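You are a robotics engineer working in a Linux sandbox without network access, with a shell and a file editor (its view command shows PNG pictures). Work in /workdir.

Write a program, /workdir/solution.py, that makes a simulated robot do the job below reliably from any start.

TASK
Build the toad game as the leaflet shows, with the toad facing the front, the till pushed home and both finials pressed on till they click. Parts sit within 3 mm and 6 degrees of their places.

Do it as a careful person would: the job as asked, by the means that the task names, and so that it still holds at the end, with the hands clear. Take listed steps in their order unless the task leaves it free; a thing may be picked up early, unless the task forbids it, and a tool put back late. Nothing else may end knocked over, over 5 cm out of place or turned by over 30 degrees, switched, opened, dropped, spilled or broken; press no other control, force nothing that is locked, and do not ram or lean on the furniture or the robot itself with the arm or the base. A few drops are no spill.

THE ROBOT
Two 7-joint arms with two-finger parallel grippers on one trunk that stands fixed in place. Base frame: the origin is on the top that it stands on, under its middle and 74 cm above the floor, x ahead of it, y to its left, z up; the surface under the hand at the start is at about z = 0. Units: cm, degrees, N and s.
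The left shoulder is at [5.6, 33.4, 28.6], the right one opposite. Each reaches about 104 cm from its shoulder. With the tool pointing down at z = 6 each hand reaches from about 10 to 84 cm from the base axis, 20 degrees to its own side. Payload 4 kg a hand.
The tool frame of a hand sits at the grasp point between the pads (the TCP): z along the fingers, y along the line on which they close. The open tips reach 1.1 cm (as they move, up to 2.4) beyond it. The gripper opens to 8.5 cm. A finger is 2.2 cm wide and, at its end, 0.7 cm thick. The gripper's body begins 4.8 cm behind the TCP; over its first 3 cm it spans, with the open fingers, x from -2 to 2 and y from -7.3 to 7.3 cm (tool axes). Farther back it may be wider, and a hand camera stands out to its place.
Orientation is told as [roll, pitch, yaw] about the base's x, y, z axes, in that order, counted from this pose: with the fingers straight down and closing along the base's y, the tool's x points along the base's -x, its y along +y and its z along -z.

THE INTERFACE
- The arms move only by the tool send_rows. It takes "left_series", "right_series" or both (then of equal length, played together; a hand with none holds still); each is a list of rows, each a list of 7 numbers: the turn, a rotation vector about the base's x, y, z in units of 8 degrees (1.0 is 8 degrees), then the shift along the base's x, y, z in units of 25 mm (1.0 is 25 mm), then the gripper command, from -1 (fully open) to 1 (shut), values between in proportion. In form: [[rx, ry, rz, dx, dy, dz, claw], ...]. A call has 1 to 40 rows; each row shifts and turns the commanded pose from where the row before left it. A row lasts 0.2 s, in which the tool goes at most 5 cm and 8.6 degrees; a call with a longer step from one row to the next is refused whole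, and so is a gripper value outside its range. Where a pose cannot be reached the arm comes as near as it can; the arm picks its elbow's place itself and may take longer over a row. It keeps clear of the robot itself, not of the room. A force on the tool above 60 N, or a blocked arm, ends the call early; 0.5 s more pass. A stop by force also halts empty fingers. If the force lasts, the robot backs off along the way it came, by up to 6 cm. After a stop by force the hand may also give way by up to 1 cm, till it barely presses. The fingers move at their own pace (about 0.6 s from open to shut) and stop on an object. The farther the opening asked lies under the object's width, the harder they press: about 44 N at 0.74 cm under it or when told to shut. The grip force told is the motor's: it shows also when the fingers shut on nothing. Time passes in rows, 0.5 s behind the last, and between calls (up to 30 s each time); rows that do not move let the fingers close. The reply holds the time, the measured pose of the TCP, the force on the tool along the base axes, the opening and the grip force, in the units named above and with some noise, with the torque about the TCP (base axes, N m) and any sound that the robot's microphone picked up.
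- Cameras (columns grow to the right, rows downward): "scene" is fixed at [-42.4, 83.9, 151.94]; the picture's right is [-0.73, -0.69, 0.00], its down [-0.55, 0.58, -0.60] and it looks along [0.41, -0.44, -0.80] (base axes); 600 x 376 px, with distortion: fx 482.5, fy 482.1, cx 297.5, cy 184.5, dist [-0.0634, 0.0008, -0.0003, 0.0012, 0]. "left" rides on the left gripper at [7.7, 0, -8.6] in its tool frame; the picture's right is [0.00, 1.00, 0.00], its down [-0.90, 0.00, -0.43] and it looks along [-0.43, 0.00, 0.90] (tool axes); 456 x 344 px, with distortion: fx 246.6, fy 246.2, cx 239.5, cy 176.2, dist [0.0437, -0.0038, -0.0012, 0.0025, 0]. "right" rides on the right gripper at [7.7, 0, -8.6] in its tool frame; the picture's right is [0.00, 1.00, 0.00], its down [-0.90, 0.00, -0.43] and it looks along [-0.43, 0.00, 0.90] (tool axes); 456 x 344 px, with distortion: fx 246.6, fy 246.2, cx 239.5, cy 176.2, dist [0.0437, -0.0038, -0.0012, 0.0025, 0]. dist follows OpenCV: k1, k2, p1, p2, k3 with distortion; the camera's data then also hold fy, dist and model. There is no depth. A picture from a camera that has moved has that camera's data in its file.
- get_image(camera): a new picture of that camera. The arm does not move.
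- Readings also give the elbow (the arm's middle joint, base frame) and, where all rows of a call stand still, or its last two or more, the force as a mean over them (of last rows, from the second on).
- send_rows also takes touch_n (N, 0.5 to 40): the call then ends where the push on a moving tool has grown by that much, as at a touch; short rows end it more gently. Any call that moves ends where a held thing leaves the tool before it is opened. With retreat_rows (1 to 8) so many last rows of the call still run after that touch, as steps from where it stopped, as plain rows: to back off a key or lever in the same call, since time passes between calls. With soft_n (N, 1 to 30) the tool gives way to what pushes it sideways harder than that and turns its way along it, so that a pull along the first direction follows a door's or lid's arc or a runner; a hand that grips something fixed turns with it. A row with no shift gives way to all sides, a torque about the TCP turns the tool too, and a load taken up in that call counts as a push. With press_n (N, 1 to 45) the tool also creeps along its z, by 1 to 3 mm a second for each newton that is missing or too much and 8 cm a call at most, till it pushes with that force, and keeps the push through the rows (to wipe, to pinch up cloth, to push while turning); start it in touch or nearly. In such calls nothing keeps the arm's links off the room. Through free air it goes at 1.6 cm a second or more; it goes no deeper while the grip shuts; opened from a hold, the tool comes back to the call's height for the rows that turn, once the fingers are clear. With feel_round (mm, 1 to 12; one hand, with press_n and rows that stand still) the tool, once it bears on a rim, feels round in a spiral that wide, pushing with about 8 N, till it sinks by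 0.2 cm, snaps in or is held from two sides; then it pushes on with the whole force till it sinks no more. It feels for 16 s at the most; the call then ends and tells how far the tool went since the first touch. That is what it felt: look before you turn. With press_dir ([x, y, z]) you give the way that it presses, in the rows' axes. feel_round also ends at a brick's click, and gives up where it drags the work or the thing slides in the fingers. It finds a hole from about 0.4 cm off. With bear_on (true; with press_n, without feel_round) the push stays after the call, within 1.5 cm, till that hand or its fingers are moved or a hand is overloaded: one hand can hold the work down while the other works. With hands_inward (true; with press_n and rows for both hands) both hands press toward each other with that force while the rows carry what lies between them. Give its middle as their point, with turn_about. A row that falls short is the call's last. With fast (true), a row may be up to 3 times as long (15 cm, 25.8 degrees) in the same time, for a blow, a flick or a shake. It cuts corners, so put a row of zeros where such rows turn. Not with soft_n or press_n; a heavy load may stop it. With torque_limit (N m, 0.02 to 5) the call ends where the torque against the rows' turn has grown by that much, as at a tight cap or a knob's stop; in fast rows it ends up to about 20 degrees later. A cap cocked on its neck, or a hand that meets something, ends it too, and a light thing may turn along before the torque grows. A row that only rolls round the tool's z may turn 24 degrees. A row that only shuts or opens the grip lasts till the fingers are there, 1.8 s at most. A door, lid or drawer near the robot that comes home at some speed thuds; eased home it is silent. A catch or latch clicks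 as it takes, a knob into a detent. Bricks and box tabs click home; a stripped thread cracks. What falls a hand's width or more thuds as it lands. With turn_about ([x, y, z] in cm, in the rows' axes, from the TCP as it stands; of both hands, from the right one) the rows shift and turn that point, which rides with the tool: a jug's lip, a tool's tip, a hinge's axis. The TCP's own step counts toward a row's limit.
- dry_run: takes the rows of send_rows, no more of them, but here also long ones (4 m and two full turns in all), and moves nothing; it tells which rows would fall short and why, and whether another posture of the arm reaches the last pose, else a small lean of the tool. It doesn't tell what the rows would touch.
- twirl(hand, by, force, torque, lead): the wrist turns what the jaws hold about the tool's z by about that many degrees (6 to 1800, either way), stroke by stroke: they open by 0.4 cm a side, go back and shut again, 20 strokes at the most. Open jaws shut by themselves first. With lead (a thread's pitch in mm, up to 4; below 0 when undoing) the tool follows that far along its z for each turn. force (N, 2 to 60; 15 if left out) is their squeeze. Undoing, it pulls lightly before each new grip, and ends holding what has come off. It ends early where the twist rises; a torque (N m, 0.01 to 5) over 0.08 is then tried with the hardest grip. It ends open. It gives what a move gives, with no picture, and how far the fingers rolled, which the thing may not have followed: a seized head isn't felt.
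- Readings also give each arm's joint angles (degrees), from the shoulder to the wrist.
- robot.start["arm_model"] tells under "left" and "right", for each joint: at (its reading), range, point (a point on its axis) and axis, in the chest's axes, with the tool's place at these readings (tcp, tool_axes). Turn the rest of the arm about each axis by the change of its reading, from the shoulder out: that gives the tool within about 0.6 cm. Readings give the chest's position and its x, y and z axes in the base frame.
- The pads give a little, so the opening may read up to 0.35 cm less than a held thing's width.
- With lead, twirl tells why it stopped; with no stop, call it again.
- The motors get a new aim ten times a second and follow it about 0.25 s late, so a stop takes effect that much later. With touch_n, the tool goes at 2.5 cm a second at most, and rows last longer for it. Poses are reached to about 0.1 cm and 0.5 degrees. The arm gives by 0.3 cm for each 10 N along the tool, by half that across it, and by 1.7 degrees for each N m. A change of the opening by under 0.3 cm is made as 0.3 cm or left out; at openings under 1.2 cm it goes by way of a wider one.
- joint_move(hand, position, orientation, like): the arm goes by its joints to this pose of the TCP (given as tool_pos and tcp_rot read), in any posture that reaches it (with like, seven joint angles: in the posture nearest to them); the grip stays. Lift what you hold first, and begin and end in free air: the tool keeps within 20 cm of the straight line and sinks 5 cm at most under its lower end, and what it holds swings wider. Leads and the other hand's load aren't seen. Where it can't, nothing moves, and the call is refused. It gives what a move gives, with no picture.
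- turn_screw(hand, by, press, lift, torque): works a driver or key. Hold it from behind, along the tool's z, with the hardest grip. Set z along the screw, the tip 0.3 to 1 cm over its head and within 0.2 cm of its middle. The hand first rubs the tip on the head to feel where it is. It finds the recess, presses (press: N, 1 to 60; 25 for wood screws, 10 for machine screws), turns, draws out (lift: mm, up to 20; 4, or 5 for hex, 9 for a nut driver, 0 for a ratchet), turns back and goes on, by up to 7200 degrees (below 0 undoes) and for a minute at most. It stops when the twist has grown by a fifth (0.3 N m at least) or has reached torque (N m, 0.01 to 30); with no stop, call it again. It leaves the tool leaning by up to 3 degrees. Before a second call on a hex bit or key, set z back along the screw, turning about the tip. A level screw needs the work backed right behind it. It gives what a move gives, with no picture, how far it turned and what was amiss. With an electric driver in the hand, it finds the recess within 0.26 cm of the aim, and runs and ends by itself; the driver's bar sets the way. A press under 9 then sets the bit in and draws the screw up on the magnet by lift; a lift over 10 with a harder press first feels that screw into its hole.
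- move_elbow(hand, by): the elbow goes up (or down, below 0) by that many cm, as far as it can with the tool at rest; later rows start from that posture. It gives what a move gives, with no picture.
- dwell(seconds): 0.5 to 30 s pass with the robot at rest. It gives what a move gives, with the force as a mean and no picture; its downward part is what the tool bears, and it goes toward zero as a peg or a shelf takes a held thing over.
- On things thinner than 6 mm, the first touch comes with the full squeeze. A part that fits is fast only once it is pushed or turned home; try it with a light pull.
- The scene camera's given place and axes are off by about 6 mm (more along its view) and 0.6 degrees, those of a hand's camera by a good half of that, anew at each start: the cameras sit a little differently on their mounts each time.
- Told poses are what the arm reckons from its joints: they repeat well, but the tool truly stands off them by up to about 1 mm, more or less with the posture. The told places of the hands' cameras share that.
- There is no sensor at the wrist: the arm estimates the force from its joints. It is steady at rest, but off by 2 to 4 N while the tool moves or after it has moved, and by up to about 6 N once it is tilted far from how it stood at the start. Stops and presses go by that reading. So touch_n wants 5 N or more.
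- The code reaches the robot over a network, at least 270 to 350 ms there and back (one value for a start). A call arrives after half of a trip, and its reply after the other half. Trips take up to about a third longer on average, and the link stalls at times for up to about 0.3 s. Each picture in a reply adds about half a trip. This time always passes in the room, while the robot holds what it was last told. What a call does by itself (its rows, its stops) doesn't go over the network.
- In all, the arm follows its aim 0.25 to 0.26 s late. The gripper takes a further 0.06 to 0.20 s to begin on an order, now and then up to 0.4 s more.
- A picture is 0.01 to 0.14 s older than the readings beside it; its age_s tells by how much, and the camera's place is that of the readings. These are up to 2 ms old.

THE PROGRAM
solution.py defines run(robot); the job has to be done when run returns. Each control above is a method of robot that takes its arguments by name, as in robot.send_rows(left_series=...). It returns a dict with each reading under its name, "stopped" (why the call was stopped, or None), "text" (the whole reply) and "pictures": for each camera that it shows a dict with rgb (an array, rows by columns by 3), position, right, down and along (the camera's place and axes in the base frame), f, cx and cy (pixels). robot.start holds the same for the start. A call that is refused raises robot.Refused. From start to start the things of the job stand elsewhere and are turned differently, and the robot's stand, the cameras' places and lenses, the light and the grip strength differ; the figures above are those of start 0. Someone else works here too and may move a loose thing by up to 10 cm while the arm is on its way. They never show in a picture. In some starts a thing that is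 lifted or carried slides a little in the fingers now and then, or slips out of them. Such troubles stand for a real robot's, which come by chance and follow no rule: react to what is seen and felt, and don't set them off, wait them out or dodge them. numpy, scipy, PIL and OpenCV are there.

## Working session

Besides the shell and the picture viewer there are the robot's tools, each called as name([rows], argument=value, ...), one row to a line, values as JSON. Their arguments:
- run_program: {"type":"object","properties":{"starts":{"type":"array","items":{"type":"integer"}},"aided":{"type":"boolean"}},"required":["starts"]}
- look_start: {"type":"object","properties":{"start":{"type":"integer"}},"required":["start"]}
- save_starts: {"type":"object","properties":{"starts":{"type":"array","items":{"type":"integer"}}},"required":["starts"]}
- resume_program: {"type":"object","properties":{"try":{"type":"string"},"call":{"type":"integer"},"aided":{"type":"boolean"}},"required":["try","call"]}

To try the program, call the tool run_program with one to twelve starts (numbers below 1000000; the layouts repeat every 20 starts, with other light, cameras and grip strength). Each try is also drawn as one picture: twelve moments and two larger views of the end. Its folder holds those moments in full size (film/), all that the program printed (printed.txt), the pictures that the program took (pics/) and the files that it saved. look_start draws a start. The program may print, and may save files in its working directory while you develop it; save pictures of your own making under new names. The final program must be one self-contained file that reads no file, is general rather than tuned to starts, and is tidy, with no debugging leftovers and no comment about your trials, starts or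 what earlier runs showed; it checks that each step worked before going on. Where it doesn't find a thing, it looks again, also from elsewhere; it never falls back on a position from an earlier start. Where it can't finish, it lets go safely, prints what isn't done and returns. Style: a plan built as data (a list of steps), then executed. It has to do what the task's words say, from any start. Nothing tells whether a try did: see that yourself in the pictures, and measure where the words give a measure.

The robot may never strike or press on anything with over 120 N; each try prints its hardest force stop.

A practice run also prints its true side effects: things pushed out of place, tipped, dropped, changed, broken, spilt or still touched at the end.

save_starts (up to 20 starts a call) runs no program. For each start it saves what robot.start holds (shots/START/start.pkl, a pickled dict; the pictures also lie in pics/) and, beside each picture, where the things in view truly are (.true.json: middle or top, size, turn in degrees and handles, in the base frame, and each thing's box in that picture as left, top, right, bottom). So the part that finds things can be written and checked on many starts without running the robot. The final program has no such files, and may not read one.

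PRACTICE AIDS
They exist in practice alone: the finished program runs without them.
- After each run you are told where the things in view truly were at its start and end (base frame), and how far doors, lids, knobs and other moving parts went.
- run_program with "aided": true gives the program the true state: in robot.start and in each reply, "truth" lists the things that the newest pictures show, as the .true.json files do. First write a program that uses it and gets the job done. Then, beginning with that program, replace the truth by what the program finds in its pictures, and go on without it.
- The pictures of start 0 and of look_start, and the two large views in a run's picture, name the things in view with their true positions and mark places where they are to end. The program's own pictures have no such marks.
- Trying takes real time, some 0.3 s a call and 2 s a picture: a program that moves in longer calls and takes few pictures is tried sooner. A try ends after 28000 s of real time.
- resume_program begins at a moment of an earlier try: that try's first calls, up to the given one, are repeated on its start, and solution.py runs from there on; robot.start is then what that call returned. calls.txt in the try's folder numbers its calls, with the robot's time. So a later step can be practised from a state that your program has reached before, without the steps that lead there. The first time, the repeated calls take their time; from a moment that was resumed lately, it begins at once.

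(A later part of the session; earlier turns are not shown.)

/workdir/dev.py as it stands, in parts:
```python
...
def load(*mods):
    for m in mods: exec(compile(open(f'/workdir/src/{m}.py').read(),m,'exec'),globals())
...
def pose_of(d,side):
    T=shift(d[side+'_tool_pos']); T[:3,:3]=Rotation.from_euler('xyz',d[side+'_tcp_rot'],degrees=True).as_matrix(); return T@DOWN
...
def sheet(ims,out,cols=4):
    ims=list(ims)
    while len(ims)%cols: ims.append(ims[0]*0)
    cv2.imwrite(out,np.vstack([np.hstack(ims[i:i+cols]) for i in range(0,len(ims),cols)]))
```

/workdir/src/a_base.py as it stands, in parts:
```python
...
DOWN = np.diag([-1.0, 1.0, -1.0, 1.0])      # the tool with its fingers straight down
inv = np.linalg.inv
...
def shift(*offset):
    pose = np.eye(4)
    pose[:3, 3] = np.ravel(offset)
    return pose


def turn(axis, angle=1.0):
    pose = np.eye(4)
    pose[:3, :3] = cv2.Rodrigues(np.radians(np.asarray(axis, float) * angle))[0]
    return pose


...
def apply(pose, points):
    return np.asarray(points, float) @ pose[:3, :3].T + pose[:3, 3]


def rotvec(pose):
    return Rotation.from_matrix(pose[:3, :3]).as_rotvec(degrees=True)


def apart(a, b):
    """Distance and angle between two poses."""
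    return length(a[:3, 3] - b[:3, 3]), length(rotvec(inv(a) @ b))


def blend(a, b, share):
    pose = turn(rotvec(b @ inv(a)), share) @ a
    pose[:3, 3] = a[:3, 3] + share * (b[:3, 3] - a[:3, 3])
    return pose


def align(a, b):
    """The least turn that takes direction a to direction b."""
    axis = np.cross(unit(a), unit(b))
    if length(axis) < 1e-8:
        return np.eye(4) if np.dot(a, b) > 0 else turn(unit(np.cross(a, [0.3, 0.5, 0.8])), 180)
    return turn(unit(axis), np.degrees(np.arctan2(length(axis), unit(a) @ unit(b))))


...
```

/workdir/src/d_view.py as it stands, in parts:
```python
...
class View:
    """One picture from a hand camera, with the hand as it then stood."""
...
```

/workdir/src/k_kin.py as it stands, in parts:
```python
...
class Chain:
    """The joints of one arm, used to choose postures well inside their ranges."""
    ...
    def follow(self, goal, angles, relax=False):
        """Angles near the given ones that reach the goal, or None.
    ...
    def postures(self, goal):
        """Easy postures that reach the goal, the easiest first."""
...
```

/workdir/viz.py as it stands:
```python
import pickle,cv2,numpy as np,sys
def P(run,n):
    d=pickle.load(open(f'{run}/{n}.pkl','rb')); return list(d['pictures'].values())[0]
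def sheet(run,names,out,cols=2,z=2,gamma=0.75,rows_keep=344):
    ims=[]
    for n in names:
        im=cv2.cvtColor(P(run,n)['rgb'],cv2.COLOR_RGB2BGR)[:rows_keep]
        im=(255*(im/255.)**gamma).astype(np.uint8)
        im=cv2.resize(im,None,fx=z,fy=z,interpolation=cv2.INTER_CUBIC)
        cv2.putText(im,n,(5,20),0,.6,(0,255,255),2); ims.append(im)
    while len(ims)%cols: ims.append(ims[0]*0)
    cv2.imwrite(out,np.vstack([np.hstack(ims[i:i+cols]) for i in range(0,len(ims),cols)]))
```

View /workdir/tmp/a.png

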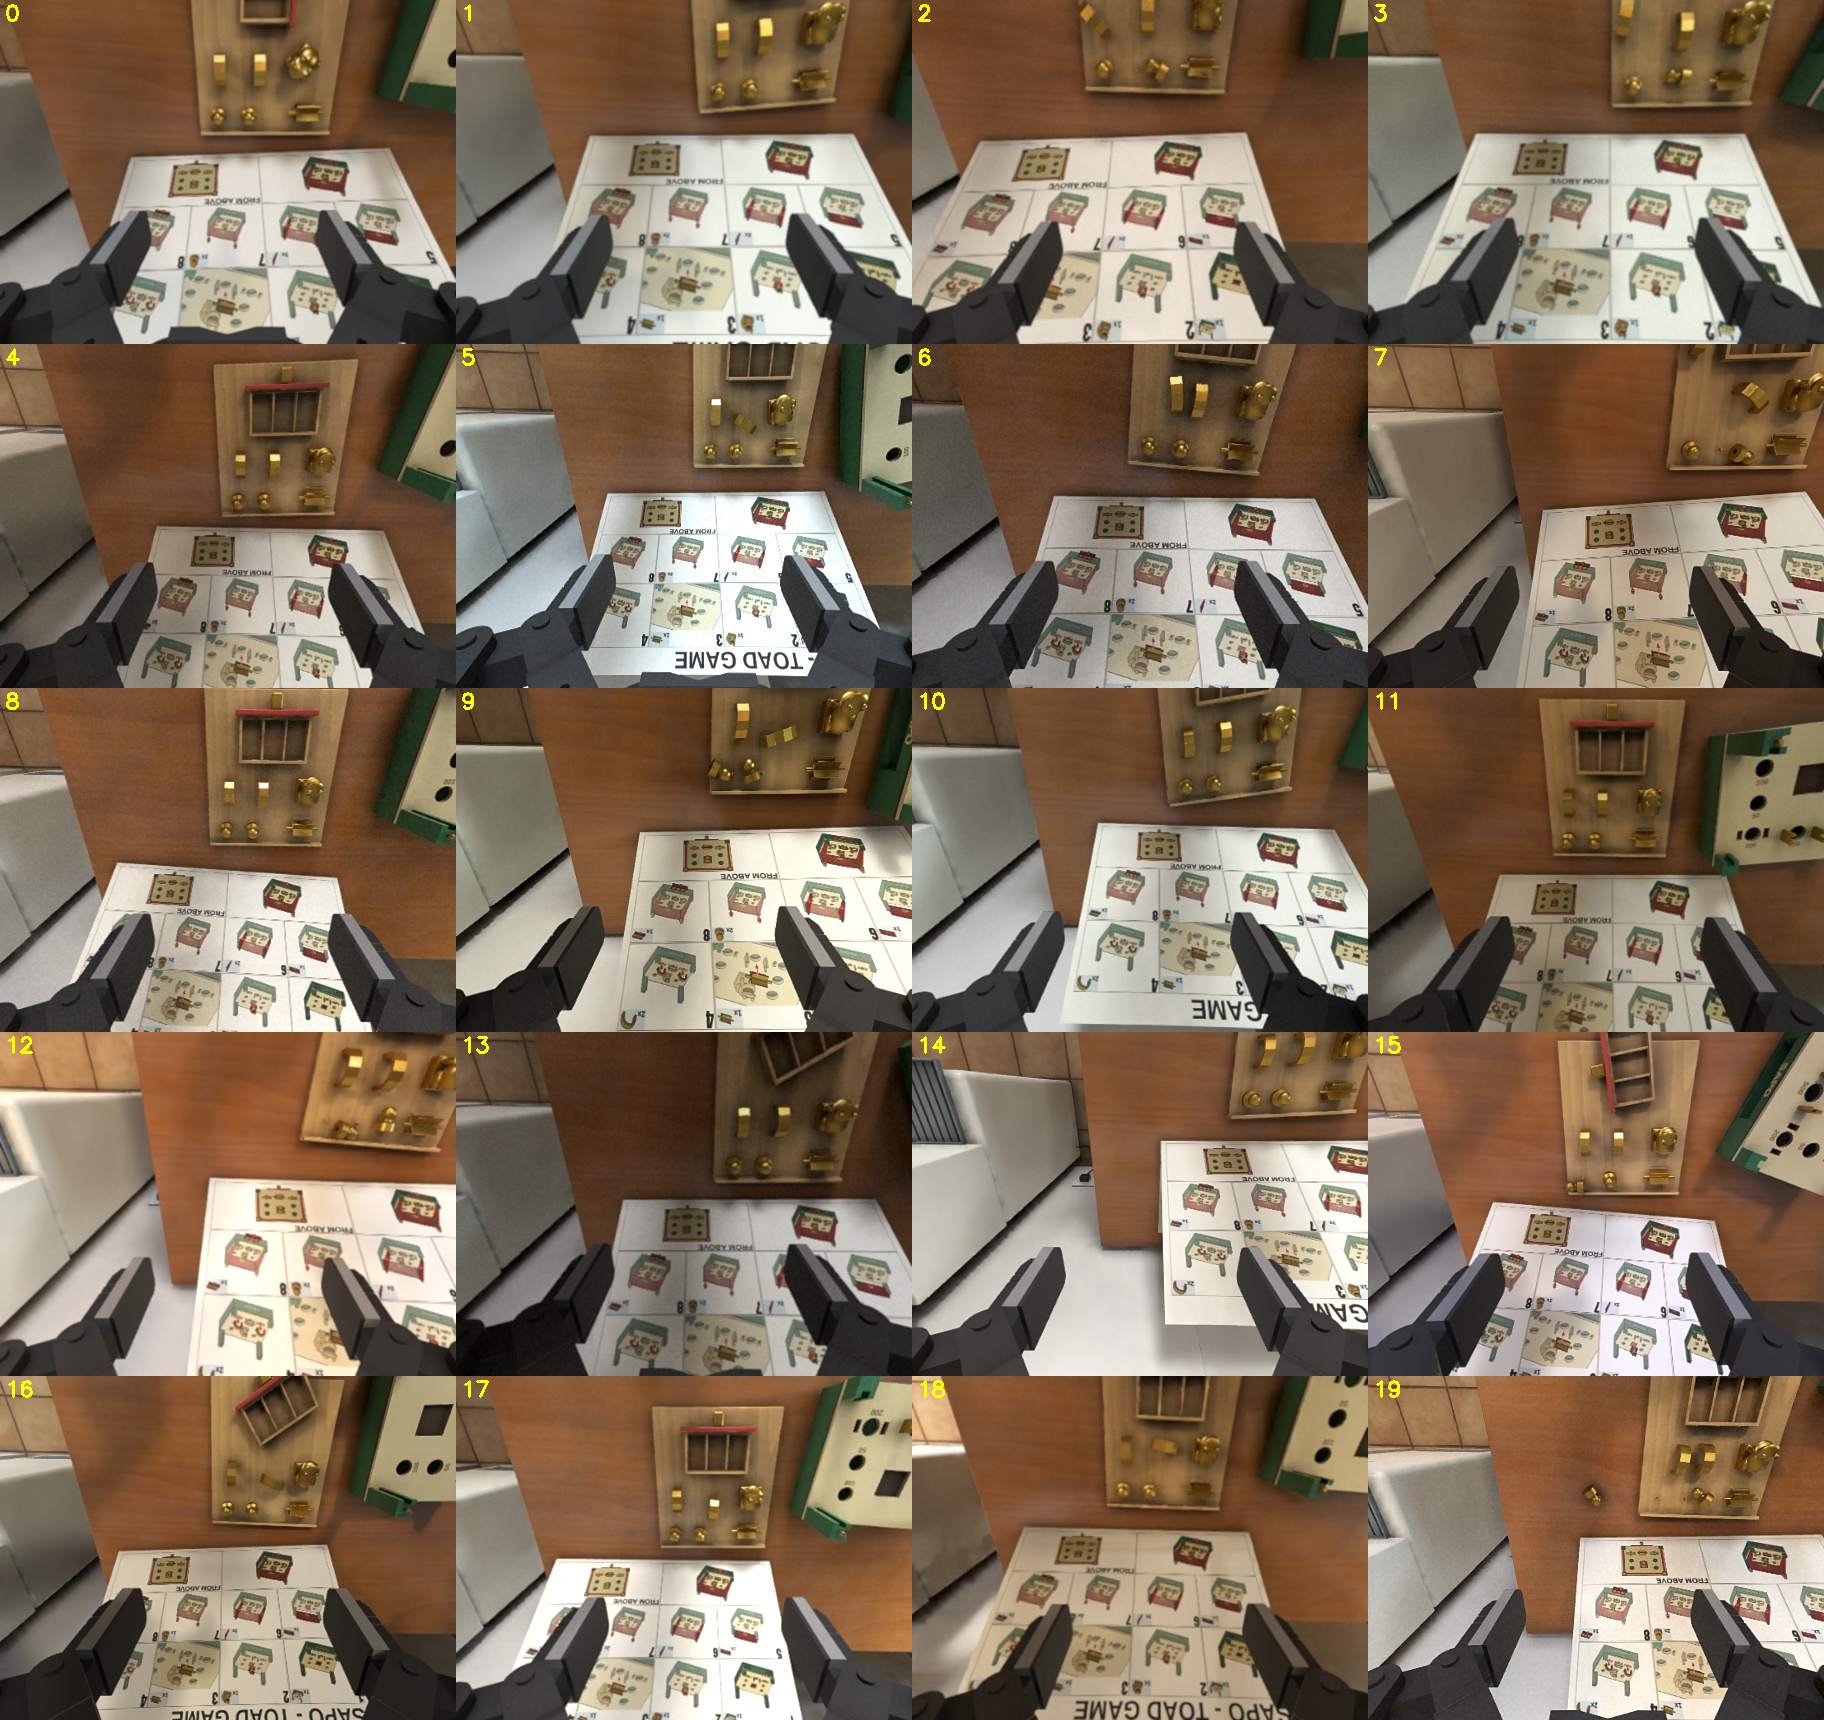

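```bash
cd /workdir; python - <<'E'
import viz,cv2,numpy as np
viz.sheet('runs/003_start0',['rack0','rack1','rack2','rack3','cab_top0','cab_obl1','board0','board1'],'tmp/a.png',cols=4,z=1,gamma=1)
viz.sheet('runs/005_start0',['toad_hover','mill_hover','bridge_hover','side_hover','finial_hover','till_held0','back_show0','side_show0'],'tmp/b.png',cols=4,z=1,gamma=1)
cv2.imwrite('tmp/a.png',np.vstack([cv2.imread('tmp/a.png'),cv2.imread('tmp/b.png')]))
import pickle
d=pickle.load(open('shots/0/start.pkl','rb'))
print({k:v for k,v in d['pictures']['left'].items() if k!='rgb'}); print(d.keys())
from dev import *
M=[]
for s in range(20):
    d=pickle.load(open(f'shots/{s}/start.pkl','rb'))
    for side in ('left','right'):
        v=View(d['pictures'][side],None,8.5,np.eye(4)); m=inv(pose_of(d,side))@v.told
        M.append(np.r_[m[:3,3],rotvec(m)])
M=np.array(M); print(M.mean(0).round(3),M.std(0).round(3))
E
```

```text
{'position': array([31.75, 23.93, 45.38]), 'right': array([ 0.0023,  1.    , -0.0029]), 'down': array([ 9.026e-01, -9.000e-04,  4.304e-01]), 'along': array([ 0.4304, -0.0037, -0.9026]), 'f': 246.6, 'cx': 239.5, 'cy': 176.2, 'fy': 246.2, 'dist': array([ 0.0437, -0.0038, -0.0012,  0.0025,  0.    ]), 'model': 'radial', 'age_s': 0.047}
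dict_keys(['stopped', 'text', 'clock', 'left_tool_pos', 'left_tcp_rot', 'left_ft_force', 'left_wrist_torque', 'left_finger_gap', 'left_gripper_force', 'left_joint angles', 'left_elbow', 'right_tool_pos', 'right_tcp_rot', 'right_ft_force', 'right_wrist_torque', 'right_finger_gap', 'right_gripper_force', 'right_joint angles', 'right_elbow', 'chest position', 'chest axes', 'pictures', 'arm_model'])
[ 7.6770e+00  3.0000e-03 -8.6050e+00 -1.9995e+01 -1.9985e+01  8.8377e+01] [0.07  0.078 0.017 0.072 0.065 0.049]
```

View /workdir/tmp/a.png

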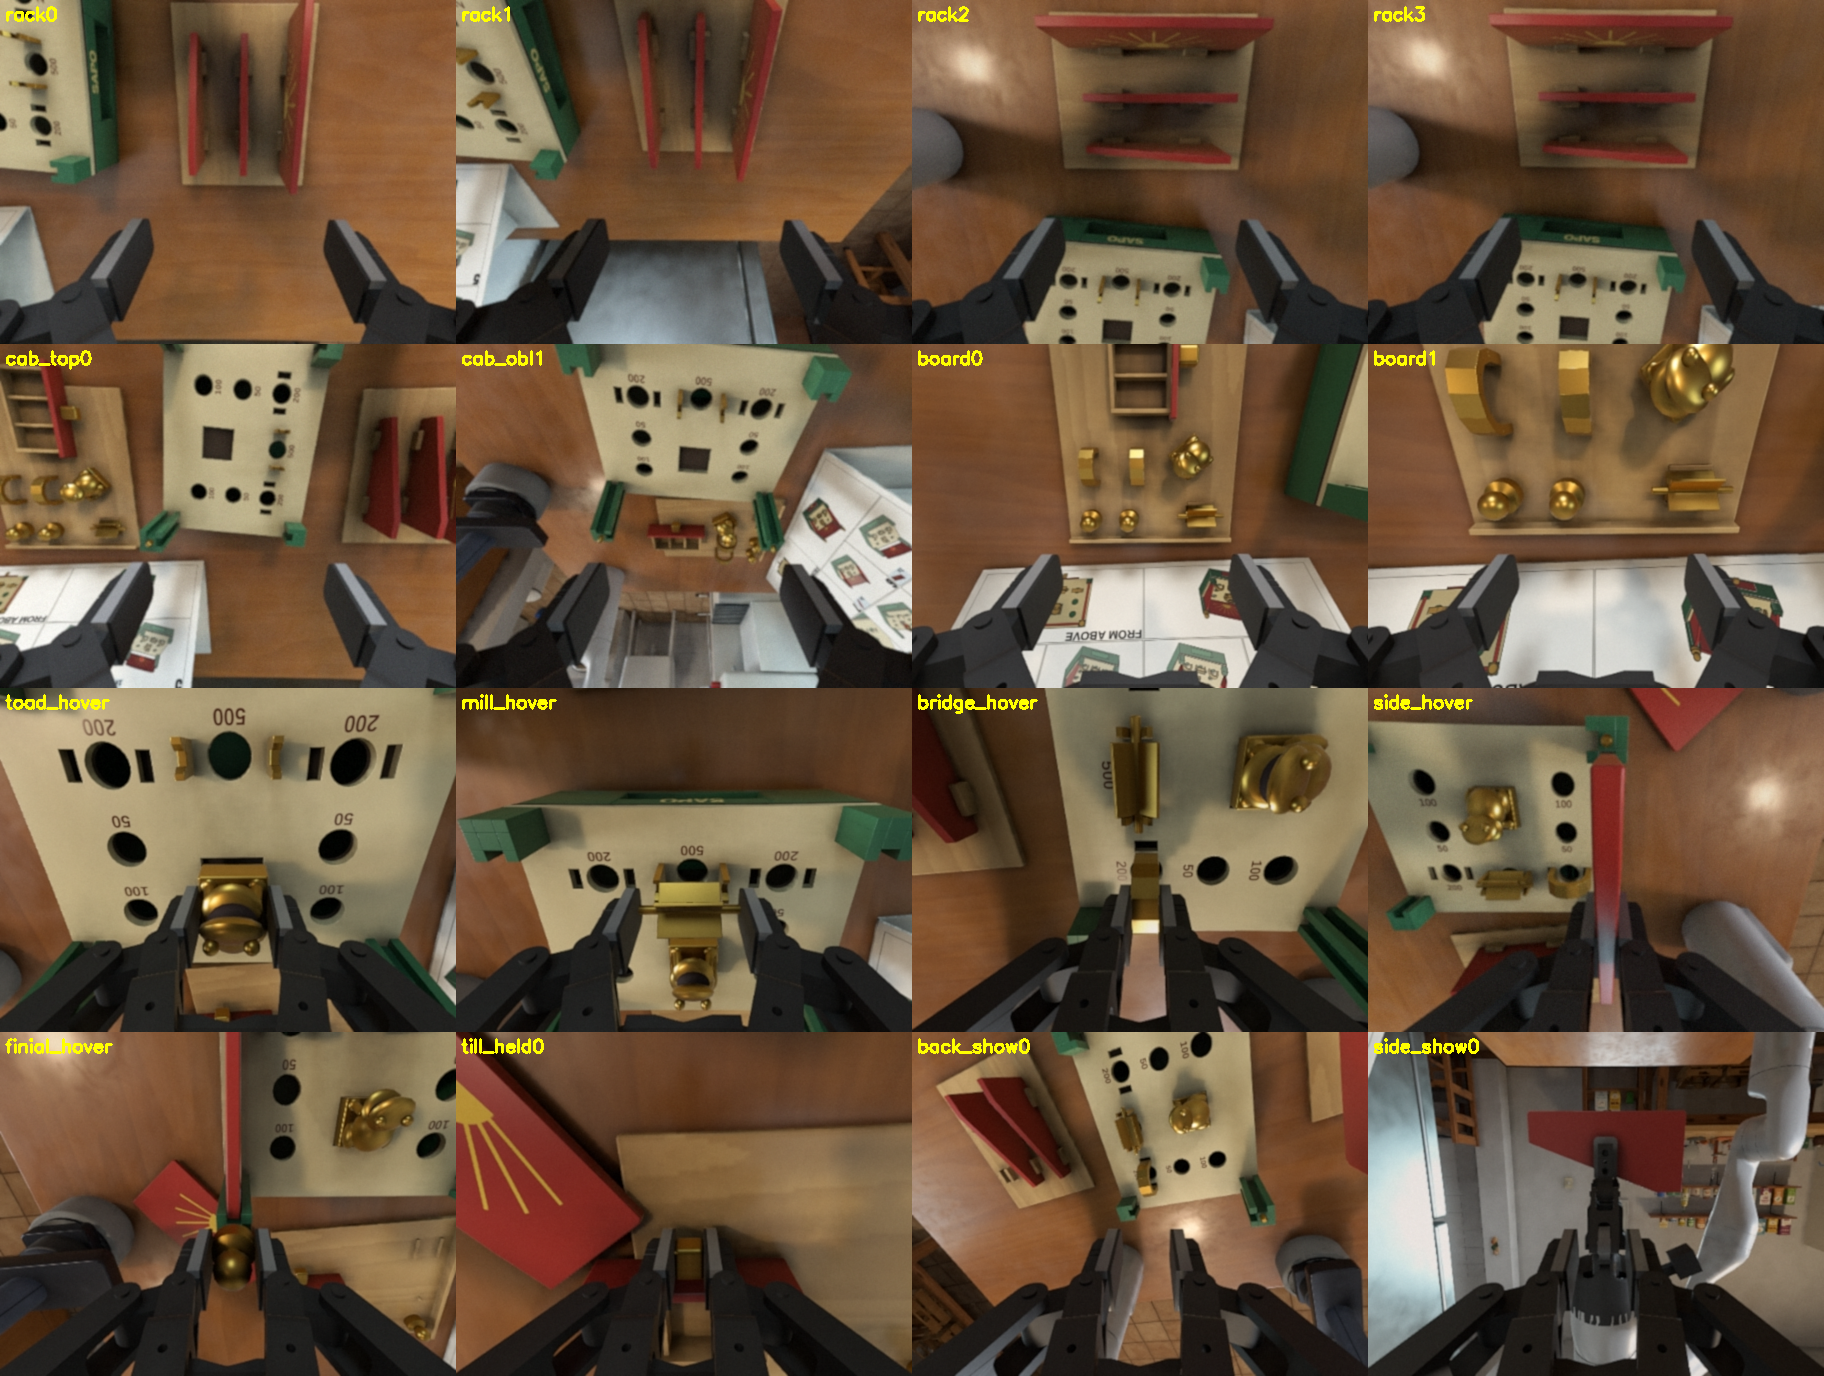

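```bash
cd /workdir; cut -c1-230 runs/005_start0/printed.txt | grep -v "^\[" | head -90; python - <<'E'
import pickle
d=pickle.load(open('shots/0/start.pkl','rb'))
print(d['arm_model']['right'])
E
```

```text
3 travel want [-54, 5, -29, 103, 3, 72, 115] [35.03, 48.08, 29.95] F [1.0, -1.1, 0.7] gap 8.53 0.1 q [-91, 18, -80, 103, 18, 75, 96]  []
5 roll [43.06, -16.1, 29.9] F [0.4, -0.8, -1.9] gap 8.53 0.2 q [24, 14, 0, 91, 0, 74, 95]  []
7 roll back [43.03, -16.13, 29.87] F [1.9, -1.4, 0.3] gap 8.53 0.1 q [16, 15, -11, 91, 3, 74, 153]  []
14 travel want [18, 16, -30, 97, 8, 69, -100] [35.75, -7.42, 26.89] F [2.6, -1.8, 0.7] gap 8.53 0.2 q [55, 14, 18, 98, -5, 69, -86]  []
21 toad at [35.73, -7.47, 3.83] F [1.3, 0.4, 0.3] gap 5.21 0.0 q [50, 36, 13, 117, -16, 29, -76]  []
23 grip [35.72, -7.46, 3.87] F [1.6, 0.7, 0.7] gap 3.59 43.6 q [50, 36, 13, 117, -16, 29, -76]  ['left_mean force: [0.7, -0.84, 0.58]', 'right_mean force: [1.28, 0.54, 0.62]']
26 lift [35.76, -7.5, 27.04] F [0.8, -0.2, -3.2] gap 3.59 44.3 q [56, 14, 20, 98, -5, 69, -86]  []
33 travel want [34, 29, -29, 66, 13, 88, 120] [38.08, 5.01, 33.92] F [1.3, -0.9, -2.5] gap 3.59 43.6 q [36, 28, -24, 66, 11, 88, 122]  []
40 travel want [-43, 18, -31, 118, -63, 83, -48] [37.9, 13.47, 39.21] F [1.9, 1.6, 0.4] gap 8.53 0.0 q [-57, 22, -51, 118, -59, 75, -52]  []
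41 travel want [34, 29, -29, 66, 13, 88, 120] [38.07, 5.02, 33.95] F [1.4, -0.9, -2.4] gap 3.59 43.5 q [36, 28, -24, 66, 11, 88, 122]  ['left_mean force: [1.87, 1.57, 0.4]', 'right_mean force: [1.38, -0.96, -2.38]']
45 travel want [29, 30, -38, 66, 18, 89, 161] [38.08, 5.01, 34.0] F [0.9, -0.3, -2.1] gap 3.59 43.7 q [31, 30, -34, 66, 16, 89, 163]  []
50 travel want [34, 29, -29, 66, 13, 88, 75] [38.11, 5.03, 33.97] F [1.0, -0.2, -1.6] gap 3.59 43.7 q [41, 27, -16, 66, 7, 88, 80]  []
59 travel want [34, 29, -29, 66, 13, 88, -150] [38.03, 5.0, 33.98] F [1.3, 0.7, -2.2] gap 3.59 44.0 q [68, 27, 32, 68, -14, 89, -128]  []
68 travel want [-55, 4, -29, 100, 2, 76, 115] [35.08, 48.05, 32.22] F [0.1, 0.5, 1.5] gap 8.53 0.0 q [-92, 16, -80, 99, 16, 78, 99]  []
73 travel want [45, 31, -29, 75, 15, 77, 11] [29.99, 11.39, 26.86] F [2.3, 0.1, -2.0] gap 3.59 44.3 q [57, 29, -8, 76, 4, 76, 20]  []
76 hover [29.95, 11.41, 10.99] F [1.2, 0.0, -0.9] gap 3.59 43.9 q [58, 38, -6, 90, 5, 52, 19]  ['left_mean force: [0.48, 0.6, 1.79]', 'right_mean force: [0.95, -0.03, -1.3]']
79 down (want z 9.62) [29.91, 11.39, 9.69] F [0.2, 0.6, -1.1] gap 3.59 44.0 q [58, 40, -6, 91, 5, 50, 18] stopped in row 8 (right hand): the force on the tool changed by as much as was asked; the commanded pose now lies on the row
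80 dwell [29.92, 11.4, 9.71] F [0.3, 0.7, -1.4] gap 3.59 43.8 q [58, 40, -6, 91, 5, 50, 19]  ['left_mean force: [0.5, 0.59, 1.79]', 'right_mean force: [0.27, 0.71, -1.35]']
84 done [29.88, 11.36, 27.08] F [0.3, 0.5, -0.1] gap 4.83 0.0 q [57, 29, -8, 76, 4, 76, 20]  []
88 travel want [17, 24, -29, 86, 12, 73, 133] [42.4, -6.13, 27.06] F [-0.6, -0.7, -1.0] gap 4.83 0.0 q [18, 24, -27, 86, 11, 72, 135]  []
96 mill at [42.38, -6.09, 3.22] F [0.9, 0.2, 1.4] gap 7.03 0.1 q [24, 43, -19, 104, 21, 36, 126]  []
97 grip [42.39, -6.09, 3.27] F [0.7, 0.3, 1.3] gap 5.4 43.7 q [24, 43, -19, 104, 21, 36, 126]  ['left_mean force: [0.55, 0.64, 1.79]', 'right_mean force: [0.7, 0.22, 1.4]']
100 lift [42.39, -6.17, 27.04] F [0.2, 0.4, -1.4] gap 5.4 43.7 q [18, 24, -27, 86, 11, 73, 134]  []
102 travel want [34, 29, -29, 66, 13, 88, 120] [38.02, 4.94, 33.99] F [-0.3, -0.4, -0.8] gap 5.4 43.6 q [34, 28, -28, 66, 13, 88, 121]  []
109 travel want [-43, 18, -31, 118, -63, 83, -48] [37.99, 13.45, 39.27] F [1.2, 1.8, -1.5] gap 8.53 0.1 q [-57, 22, -51, 117, -59, 75, -53]  []
110 travel want [34, 29, -29, 66, 13, 88, 120] [37.99, 4.94, 34.0] F [-0.3, 0.2, -0.6] gap 5.4 43.7 q [34, 28, -28, 66, 13, 88, 121]  ['left_mean force: [1.24, 1.76, -1.39]', 'right_mean force: [-0.32, 0.22, -0.6]']
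120 travel want [-55, 4, -29, 100, 2, 76, 115] [35.08, 48.09, 32.22] F [-0.2, -0.4, 1.3] gap 8.53 0.0 q [-92, 15, -79, 99, 15, 78, 100]  []
123 travel want [52, 41, -28, 58, 18, 85, 9] [30.39, 18.58, 27.07] F [0.8, -0.3, 0.5] gap 5.4 44.1 q [62, 38, -6, 59, 4, 83, 18]  []
125 hover [30.45, 18.47, 12.47] F [0.0, 0.4, -0.4] gap 5.4 43.7 q [61, 45, -6, 74, 5, 61, 17]  ['left_mean force: [-0.21, -0.34, 1.25]', 'right_mean force: [0.05, 0.72, -0.5]']
129 down (want z 10.19) [30.47, 18.56, 10.34] F [0.0, 0.4, 1.9] gap 5.4 44.3 q [61, 46, -6, 76, 5, 58, 17] stopped in row 11 (right hand): the force on the tool changed by as much as was asked; the commanded pose now lies on the r
130 dwell [30.47, 18.56, 10.34] F [-0.1, 0.3, 1.5] gap 5.4 43.7 q [61, 46, -6, 76, 5, 58, 17]  ['left_mean force: [-0.24, -0.31, 1.17]', 'right_mean force: [-0.1, 0.38, 1.6]']
134 done [30.42, 18.56, 27.02] F [0.7, 0.3, -0.1] gap 6.64 0.0 q [61, 38, -8, 59, 4, 83, 18]  []
138 travel want [8, 12, -30, 102, 7, 68, 140] [36.53, -13.31, 27.0] F [-0.5, 0.2, 0.6] gap 6.64 0.1 q [-1, 14, -41, 102, 10, 68, 137]  []
145 bridge at [36.53, -13.24, 5.22] F [0.6, 0.3, 0.4] gap 3.04 0.1 q [13, 36, -27, 121, 31, 31, 117]  []
147 grip [36.53, -13.26, 5.25] F [0.7, 0.2, 0.3] gap 1.41 43.9 q [13, 35, -27, 121, 31, 31, 117]  ['left_mean force: [-0.27, -0.21, 1.2]', 'right_mean force: [0.61, 0.21, 0.53]']
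150 lift [36.57, -13.26, 27.08] F [1.3, 0.6, -1.1] gap 1.41 43.5 q [-2, 14, -42, 101, 10, 68, 136]  []
156 travel want [56, 38, -29, 64, 17, 82, -87] [24.27, 18.68, 27.05] F [1.1, -2.2, -0.1] gap 1.41 43.5 q [67, 35, -6, 65, 3, 81, -78]  []
158 hover [24.34, 18.68, 12.48] F [1.0, -0.3, -0.6] gap 1.41 43.9 q [67, 42, -5, 80, 4, 59, -78]  ['left_mean force: [-0.3, -0.35, 1.23]', 'right_mean force: [1.08, 0.17, -0.68]']
161 down (want z 10.95) [24.29, 18.67, 11.46] F [1.0, -0.8, 2.4] gap 1.41 44.2 q [68, 43, -5, 80, 4, 57, -78] stopped in row 7 (right hand): the force on the tool changed by as much as was asked; the commanded pose now lies on the
162 dwell [24.3, 18.68, 11.46] F [1.1, -0.7, 2.0] gap 1.41 44.0 q [68, 43, -5, 80, 4, 57, -78]  ['left_mean force: [-0.29, -0.35, 1.26]', 'right_mean force: [1.07, -0.69, 2.1]']
166 done [24.37, 18.61, 27.07] F [1.3, -1.0, -0.6] gap 2.6 0.0 q [68, 35, -5, 65, 3, 80, -77]  []
171 travel want [-51, 3, -29, 111, 2, 66, 21] [34.15, 44.61, 27.23] F [0.7, 1.2, 1.6] gap 8.53 0.1 q [-75, 6, -56, 110, 5, 67, 16]  []
179 back at [34.12, 44.56, 8.75] F [0.2, 0.6, 1.6] gap 2.44 0.0 q [-53, 28, -40, 129, 34, 33, -13]  []
181 grip [34.13, 44.56, 8.75] F [0.2, 0.4, 2.6] gap 0.8 44.2 q [-53, 28, -40, 129, 34, 33, -13]  ['left_mean force: [0.23, 0.45, 1.72]', 'right_mean force: [1.31, -0.92, -0.29]']
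184 lift [34.13, 44.51, 27.28] F [0.2, 0.4, -0.9] gap 0.8 43.6 q [-76, 6, -58, 110, 6, 67, 16]  []
189 travel want [20, 18, -29, 81, 9, 83, 131] [38.07, 4.98, 34.09] F [0.4, 1.9, 0.3] gap 0.8 44.0 q [-3, 37, -83, 80, 37, 94, 104]  []
191 travel want [-38, 16, -31, 119, -66, 80, -49] [26.6, 13.78, 28.82] F [-0.4, 12.9, -4.6] gap 2.6 0.0 q [60, 22, -4, 84, -4, 65, -82]  ['right hand out of reach, approached as far as the arm can: row 4 (row 4: the arm would meet
refused it found no way there; nothing moved
192 travel want [20, 18, -29, 81, 9, 83, 131] [37.95, 4.63, 34.4] F [1.6, -11.4, 5.8] gap 0.8 43.5 q [0, 37, -81, 78, 37, 96, 103]  ['left_mean force: [1.61, -11.36, 5.84]', 'right_mean force: [-0.47, 12.69, -4.54]']
refused it found no way there; nothing moved
196 travel want [-55, 4, -29, 100, 2, 76, 115] [26.54, 13.69, 28.79] F [-0.1, 13.4, -4.8] gap 2.6 0.0 q [60, 22, -4, 83, -4, 65, -82]  ['right hand out of reach, approached as far as the arm can: row 1 (row 1: the arm would meet t
refused it found no way there; nothing moved
197 travel want [23, 11, -30, 103, 6, 67, 130] [37.93, 4.6, 34.42] F [1.7, -11.9, 6.3] gap 0.8 43.8 q [0, 37, -81, 78, 37, 96, 103]  ['left hand out of reach, approached as far as the arm can: row 1 (row 1: the arm would meet the 
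refused it found no way there; nothing moved
199 hover [37.93, 4.6, 34.42] F [1.7, -12.0, 6.1] gap 0.8 43.9 q [0, 37, -81, 78, 37, 96, 103]  ['left hand out of reach, approached as far as the arm can: row 1 (row 1: the arm would meet the other arm; short by 2.7 cm and 1.0 de
201 down (want z 14.75) [37.89, 4.53, 34.02] F [0.3, 0.0, 0.4] gap 0.8 43.5 q [0, 38, -82, 78, 37, 96, 102] stopped in row 5 (left hand): the force on the tool changed by as much as was asked (hand on the other arm); the commanded
202 dwell [37.89, 4.51, 33.99] F [0.3, 0.0, 0.4] gap 0.8 44.0 q [0, 38, -82, 78, 37, 96, 102]  ['left_mean force: [0.31, 0.07, 0.42]', 'right_mean force: [0.82, -0.38, 0.11]']
206 done [37.85, 4.38, 27.87] F [0.6, -0.4, 22.7] gap 1.99 0.1 q [1, 42, -79, 85, 39, 90, 99]  []
212 travel want [-42, 1, -29, 113, 0, 66, 12] [34.01, 39.05, 26.92] F [-0.2, -0.4, 0.7] gap 1.99 0.0 q [-54, 1, -42, 113, 1, 66, 12]  []
219 side at [34.0, 39.03, 5.67] F [-0.5, 0.0, 2.3] gap 2.39 0.0 q [-33, 29, -27, 134, 34, 23, -23]  []
221 grip [33.97, 39.03, 5.66] F [-0.4, 0.1, 2.2] gap 0.8 44.1 q [-33, 29, -27, 134, 34, 23, -23]  ['left_mean force: [-0.36, 0.07, 2.21]', 'right_mean force: [1.1, 0.09, 1.28]']
224 lift [33.97, 38.94, 26.99] F [0.1, 1.8, -1.4] gap 0.8 43.4 q [-57, 1, -45, 113, 1, 66, 12]  []
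228 travel want [20, 18, -29, 81, 9, 83, 131] [36.99, 17.03, 31.23] F [7.8, 14.3, -6.3] gap 0.8 43.3 q [-29, 18, -72, 97, 16, 77, 73]  ['left hand out of reach, approached as far as the arm can: row 16 (row 16: the arm would meet 
refused it found no way there; nothing moved
232 travel want [-35, 16, -31, 119, -69, 77, -49] [37.85, -8.64, 39.09] F [-1.0, 2.2, 2.5] gap 2.6 0.1 q [6, 13, 19, 122, -74, 90, -43]  []
235 travel want [20, 18, -29, 81, 9, 83, 131] [37.63, 4.43, 34.32] F [0.4, 1.3, 0.6] gap 0.8 43.9 q [-2, 34, -79, 80, 34, 92, 107]  []
jump 238.0 [0.06 0.17] [ 20.  18. -29.  81.   9.  83. 131.] [ 19.5  18.2 -30.4  81.2   9.2  82.9 130.4] None
247 travel want [-55, 4, -29, 100, 2, 76, 115] [34.94, -47.92, 31.64] F [-0.2, 1.6, 0.7] gap 2.6 0.0 q [-9, 3, 19, 102, 0, 76, 118]  []
250 travel want [16, -9, -30, 120, -5, 67, 52] [20.33, 15.08, 26.96] F [1.9, -1.1, 1.5] gap 0.8 43.7 q [19, -8, -27, 120, -4, 67, 51]  []
252 hover [20.29, 14.99, 20.91] F [0.2, -0.9, 1.9] gap 0.8 43.5 q [20, -3, -30, 129, -2, 54, 47]  ['left_mean force: [0.34, -1.02, 1.36]', 'right_mean force: [-0.02, 1.68, 0.69]']
261 down (want z 11.95) [20.33, 14.97, 11.85] F [-0.7, 0.0, 1.7] gap 0.8 43.8 q [26, 12, -29, 139, 11, 31, 31] stopped in row 38 (left hand): the force on the tool changed by as much as was asked; the commanded pose now lies on th
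263 dwell [20.33, 14.97, 11.85] F [0.4, -0.1, 1.1] gap 0.8 44.1 q [26, 12, -29, 139, 11, 31, 32]  ['left_mean force: [0.11, -0.09, 1.77]', 'right_mean force: [-0.1, 1.66, 0.72]']
266 done [20.29, 15.07, 27.0] F [0.9, 0.7, 0.0] gap 1.95 0.0 q [18, -9, -27, 120, -4, 67, 52]  []
272 travel want [5, 19, -29, 93, 10, 70, 144] [42.89, -14.53, 26.62] F [1.1, -0.4, 0.1] gap 2.6 0.0 q [18, 17, -12, 94, 5, 69, 149]  []
279 finial at [42.85, -14.46, 3.11] F [0.7, -0.2, 0.7] gap 3.99 0.1 q [22, 39, -7, 113, 10, 29, 144]  []
281 grip [42.88, -14.39, 3.28] F [0.0, -0.1, 4.1] gap 2.39 43.5 q [22, 38, -7, 113, 10, 29, 144]  ['left_mean force: [0.57, 0.36, 0.39]', 'right_mean force: [0.17, 0.02, 3.27]']
284 lift [42.84, -14.39, 26.75] F [1.8, 0.1, -0.2] gap 2.39 43.9 q [18, 17, -12, 94, 5, 69, 149]  []
292 travel want [34, 29, -29, 66, 13, 88, -150] [38.14, 5.15, 33.76] F [0.4, -0.4, -1.0] gap 2.39 43.4 q [71, 28, 36, 69, -16, 88, -127]  []
300 travel want [-41, 17, -31, 118, -64, 82, -48] [38.14, 12.71, 39.17] F [0.3, 0.1, -0.9] gap 1.95 0.1 q [-11, 14, 7, 119, -68, 92, -44]  []
301 travel want [34, 29, -29, 66, 13, 88, -150] [38.15, 5.11, 33.77] F [0.3, -0.4, -1.1] gap 2.39 43.6 q [71, 27, 36, 69, -16, 88, -127]  ['left_mean force: [0.17, 0.25, -0.85]', 'right_mean force: [0.33, -0.35, -1.05]']
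310 travel want [-55, 4, -29, 100, 2, 76, 115] [35.26, 48.22, 32.17] F [0.1, 0.0, 2.2] gap 1.95 0.1 q [-23, 3, 5, 100, 0, 76, 118]  []
315 travel want [50, 20, -30, 92, 11, 71, 3] [19.6, 7.07, 26.74] F [1.9, -0.1, -0.6] gap 2.39 43.8 q [70, 18, -2, 92, 0, 70, 14]  []
317 hover [19.63, 7.11, 18.98] F [0.7, -0.4, -0.6] gap 2.39 43.7 q [69, 23, -2, 100, 0, 57, 13]  ['left_mean force: [0.37, 0.03, 2.46]', 'right_mean force: [0.78, -0.04, -0.77]']
320 down (want z 17.62) [19.62, 7.07, 18.1] F [0.3, -0.7, -0.4] gap 2.39 44.2 q [69, 24, -2, 101, 1, 55, 13] stopped in row 6 (right hand): the force on the tool changed by as much as was asked; the commanded pose now lies on the 
321 dwell [19.62, 7.07, 18.09] F [0.5, -0.4, -0.6] gap 2.39 44.0 q [69, 24, -2, 101, 1, 55, 13]  ['left_mean force: [0.41, 0.04, 2.46]', 'right_mean force: [0.36, -0.5, -0.51]']
324 press [19.59, 7.4, 14.79] F [-2.5, -1.0, 26.2] gap 2.31 44.0 q [69, 26, -3, 104, 1, 49, 13]  ['left_mean force: [0.41, -0.03, 2.4]', 'right_mean force: [-1.86, -3.21, 21.53]', 'heard: snap']
328 done [19.54, 7.05, 25.73] F [1.0, 0.0, -1.3] gap 3.59 0.0 q [68, 19, -4, 93, 1, 68, 13]  []
331 travel want [24, 6, -30, 108, 3, 67, 34] [26.26, -8.18, 25.72] F [1.7, 0.5, -0.9] gap 3.59 0.0 q [51, 6, 0, 110, 0, 65, 39]  []
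jump 333.7 [0.04 0.25] [ 24.   6. -30. 108.   3.  67.  34.] [ 25.    6.2 -28.3 108.    3.   66.5  34.8] None
340 till at [26.19, -7.86, 3.74] F [1.6, 0.1, 0.7] gap 3.13 0.0 q [39, 33, -15, 129, 23, 20, 15]  []
{'at': [-8.83, 20.04, -46.1, 90.33, 14.87, 75.94, 141.0], 'range': [[-175.0, 175.0], [-126.0, 126.0], [-175.0, 175.0], [2.0, 145.0], [-175.0, 175.0], [-117.0, 117.0], [-175.0, 175.0]], 'point': [[6.0, -33.0, -12.83], [5.92, -33.53, 0.0], [12.94, -35.27, 19.77], [19.71, -35.87, 39.69], [35.03, -22.6, 34.78], [42.99, -16.1, 32.21], [43.0, -16.12, 15.46]], 'axis': [[0.0, 0.0, 1.0], [0.1534, 0.9882, 0.0], [-0.3386, 0.0526, -0.9395], [-0.5625, 0.7891, 0.2469], [-0.7524, -0.6123, 0.243], [-0.6317, 0.7752, -0.0022], [-0.0014, 0.0018, 1.0]], 'slides': [False, False, False, False, False, False, False], 'tcp': [43.02, -16.15, 1.26], 'tool_axes': [[-1.0, -0.0029, -0.0014], [-0.0029, 1.0, -0.0018], [0.0014, -0.0018, -1.0]]}
```

```bash
cd /workdir; cat > lib2.py <<'E'
import pickle,time
MOUNT=shift(7.7,0,-8.6); MOUNT[:3,:3]=np.array([[0,1,0],[-.903,0,-.43],[-.43,0,.903]]).T
def pose_of(d,side):
    T=shift(d[side+'_tool_pos']); T[:3,:3]=Rotation.from_euler('xyz',d[side+'_tcp_rot'],degrees=True).as_matrix(); return T@DOWN
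class Arm:
    def __init__(s,robot,side):
        d=robot.start; s.r=robot; s.side=side; s.g=-1; s.read(d)
        chest=shift(d['chest position']); chest[:3,:3]=np.array(d['chest axes']).T
        s.c=Chain(d['arm_model'][side],chest)
    def read(s,d):
        s.d=d; s.T=pose_of(d,s.side); s.q=np.array(d[s.side+'_joint angles']); return d
    def rows(s,P): return [[*map(float,rotvec(v@inv(u))/8),*map(float,(v-u)[:3,3]/2.5),s.g] for u,v in zip(P,P[1:])]
    def play(s,P,**k):
        rows=s.rows([s.T]+P)
        for i in range(0,len(rows),40): s.read(s.r.send_rows(**{s.side+'_series':rows[i:i+40]},**k))
    def go(s,T,v=4,hold=0,**k):
        d,a=apart(s.T,T); n=int(max(1,np.ceil(d/v),np.ceil(a/8)))
        s.play([blend(s.T,T,i/n) for i in range(1,n+1)]+[T]*hold,**k)
    def travel(s,T):
        q=s.c.postures(T)[0]
        mid=align(s.T[:3,2],T[:3,2])@s.T; mid[:3,3]=T[:3,3]
        qm=s.c.follow(mid,s.q); roll=rotvec(inv(mid)@T)[2]; sg=s.c.axes[6]@s.c.tool[:3,2]
        roll+=360*np.round(((q[6]-(qm[6] if qm is not None else s.q[6]))*sg-roll)/360)
        n=int(max(1,np.ceil(apart(s.T,mid)[0]/4.5),np.ceil((apart(s.T,mid)[1]+abs(roll))/8)))
        s.play([blend(s.T,mid,i/n)@turn(Z,roll*i/n) for i in range(1,n+1)])
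        rep(s,f'travel off {np.round(apart(s.T,T),2)}')
    def snap(s,name):
        d=s.r.get_image(camera=s.side); d['last']=s.d; pickle.dump(d,open(name+'.pkl','wb'))
def rep(a,m):
    d=a.d; s=a.side
    print(f"{d['clock']:.0f} {s} {m}",d[s+'_tool_pos'],'F',d[s+'_ft_force'],'gap',d[s+'_finger_gap'],'q',a.q.round().astype(int).tolist(),d['stopped'] or '',[l for l in d['text'].split('\n') if l.split(':')[0] not in KEYS and 'joints allow' not in l and 'mean force' not in l])
def over(p,yaw,z,lean=0):
    T=turn(Z,yaw)@turn(Y,-lean)@DOWN
    T[:3,3]=np.array([p[0],p[1],0])-apply(T@MOUNT,(z+8.6)*np.array([0,-.22,1])); return T
def run(robot):
    global KEYS; KEYS=set(robot.start); t0=time.time()
    pickle.dump(robot.start,open('start.pkl','wb'))
    r=Arm(robot,'right'); l=Arm(robot,'left')
    l.travel(shift(34,28,42)@DOWN); l.snap('l_over'); r.travel(shift(34,-22,42)@DOWN); r.snap('r_over')
    tr={}
    for t in robot.start['truth']+pickle.load(open('l_over.pkl','rb'))['truth']+pickle.load(open('r_over.pkl','rb'))['truth']: tr[t['name']]=t
    C=np.array(tr['toad game cabinet']['centre']); B=np.array(tr['brass parts board']['centre']); R=np.array(tr['wall board rack']['centre'])
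    r.travel(shift(33,-50,34)@turn(Z,-45)@DOWN)
    l.travel(shift(C[0]+2,C[1],26)@DOWN); l.snap('l_cal0')
    l.travel(shift(C[0],C[1]-2,26)@turn(Z,-90)@DOWN); l.snap('l_cal1')
    l.travel(shift(C[0]-2,C[1],26)@turn(Z,180)@DOWN); l.snap('l_cal2')
    l.travel(shift(R[0]-1,R[1],27)@turn(Z,180)@DOWN); l.snap('l_rack0')
    l.travel(shift(R[0],R[1]-4,27)@turn(Z,90)@DOWN); l.snap('l_rack1')
    l.travel(shift(33,52,34)@turn(Z,135)@DOWN)
    r.travel(shift(B[0]+1,B[1],24)@DOWN); r.snap('r_board0')
    r.travel(shift(C[0]+2,C[1],26)@DOWN); r.snap('r_cal0')
    r.travel(shift(C[0],C[1]-2,26)@turn(Z,-90)@DOWN); r.snap('r_cal1')
    r.travel(shift(C[0]-2,C[1],26)@turn(Z,180)@DOWN); r.snap('r_cal2')
    r.travel(shift(B[0]-1,B[1],24)@turn(Z,180)@DOWN); r.snap('r_board1')
    if C[0]<23:
        r.travel(shift(17,0,26)@turn(Z,180)@DOWN); r.snap('r_mast0')
        r.travel(shift(17,-14,26)@turn(Z,135)@DOWN); r.snap('r_mast1')
        r.travel(shift(20,-5,26)@turn(Z,180)@DOWN)
        for x,y,lean in ((12,0,0),(10,0,0),(8,0,0),(6,0,0),(10,-6,0),(10,6,0),(8,0,15),(8,-8,0)):
            T=shift(x,y,5.3)@turn(Y,lean)@turn(Z,180)@DOWN
            print(x,y,lean,robot.dry_run(right_series=r.rows([r.T,T]))['text'][:500])
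        r.g=1; yaw=tr['toad game cabinet']['yaw']; F=shift(C[0],C[1],0)@turn(Z,yaw)
        T=F@shift(11+3,0,4.5)@turn(Z,180)@DOWN
        print(T[:3,3]); U=T.copy(); U[2,3]=26; r.travel(U); r.go(T,v=3,touch_n=10); rep(r,'down')
        for i in range(8):
            r.go(shift(-.6*F[:3,0])@r.T,v=.3,touch_n=20); rep(r,'push')
        r.go(shift(F[:3,0])@r.T); r.go(shift(0,0,22)@r.T)
    print('real',t0,time.time())
E
cat src/a_base.py src/k_kin.py lib2.py > solution.py; python -c "import solution"
```

```text
(no output)
```

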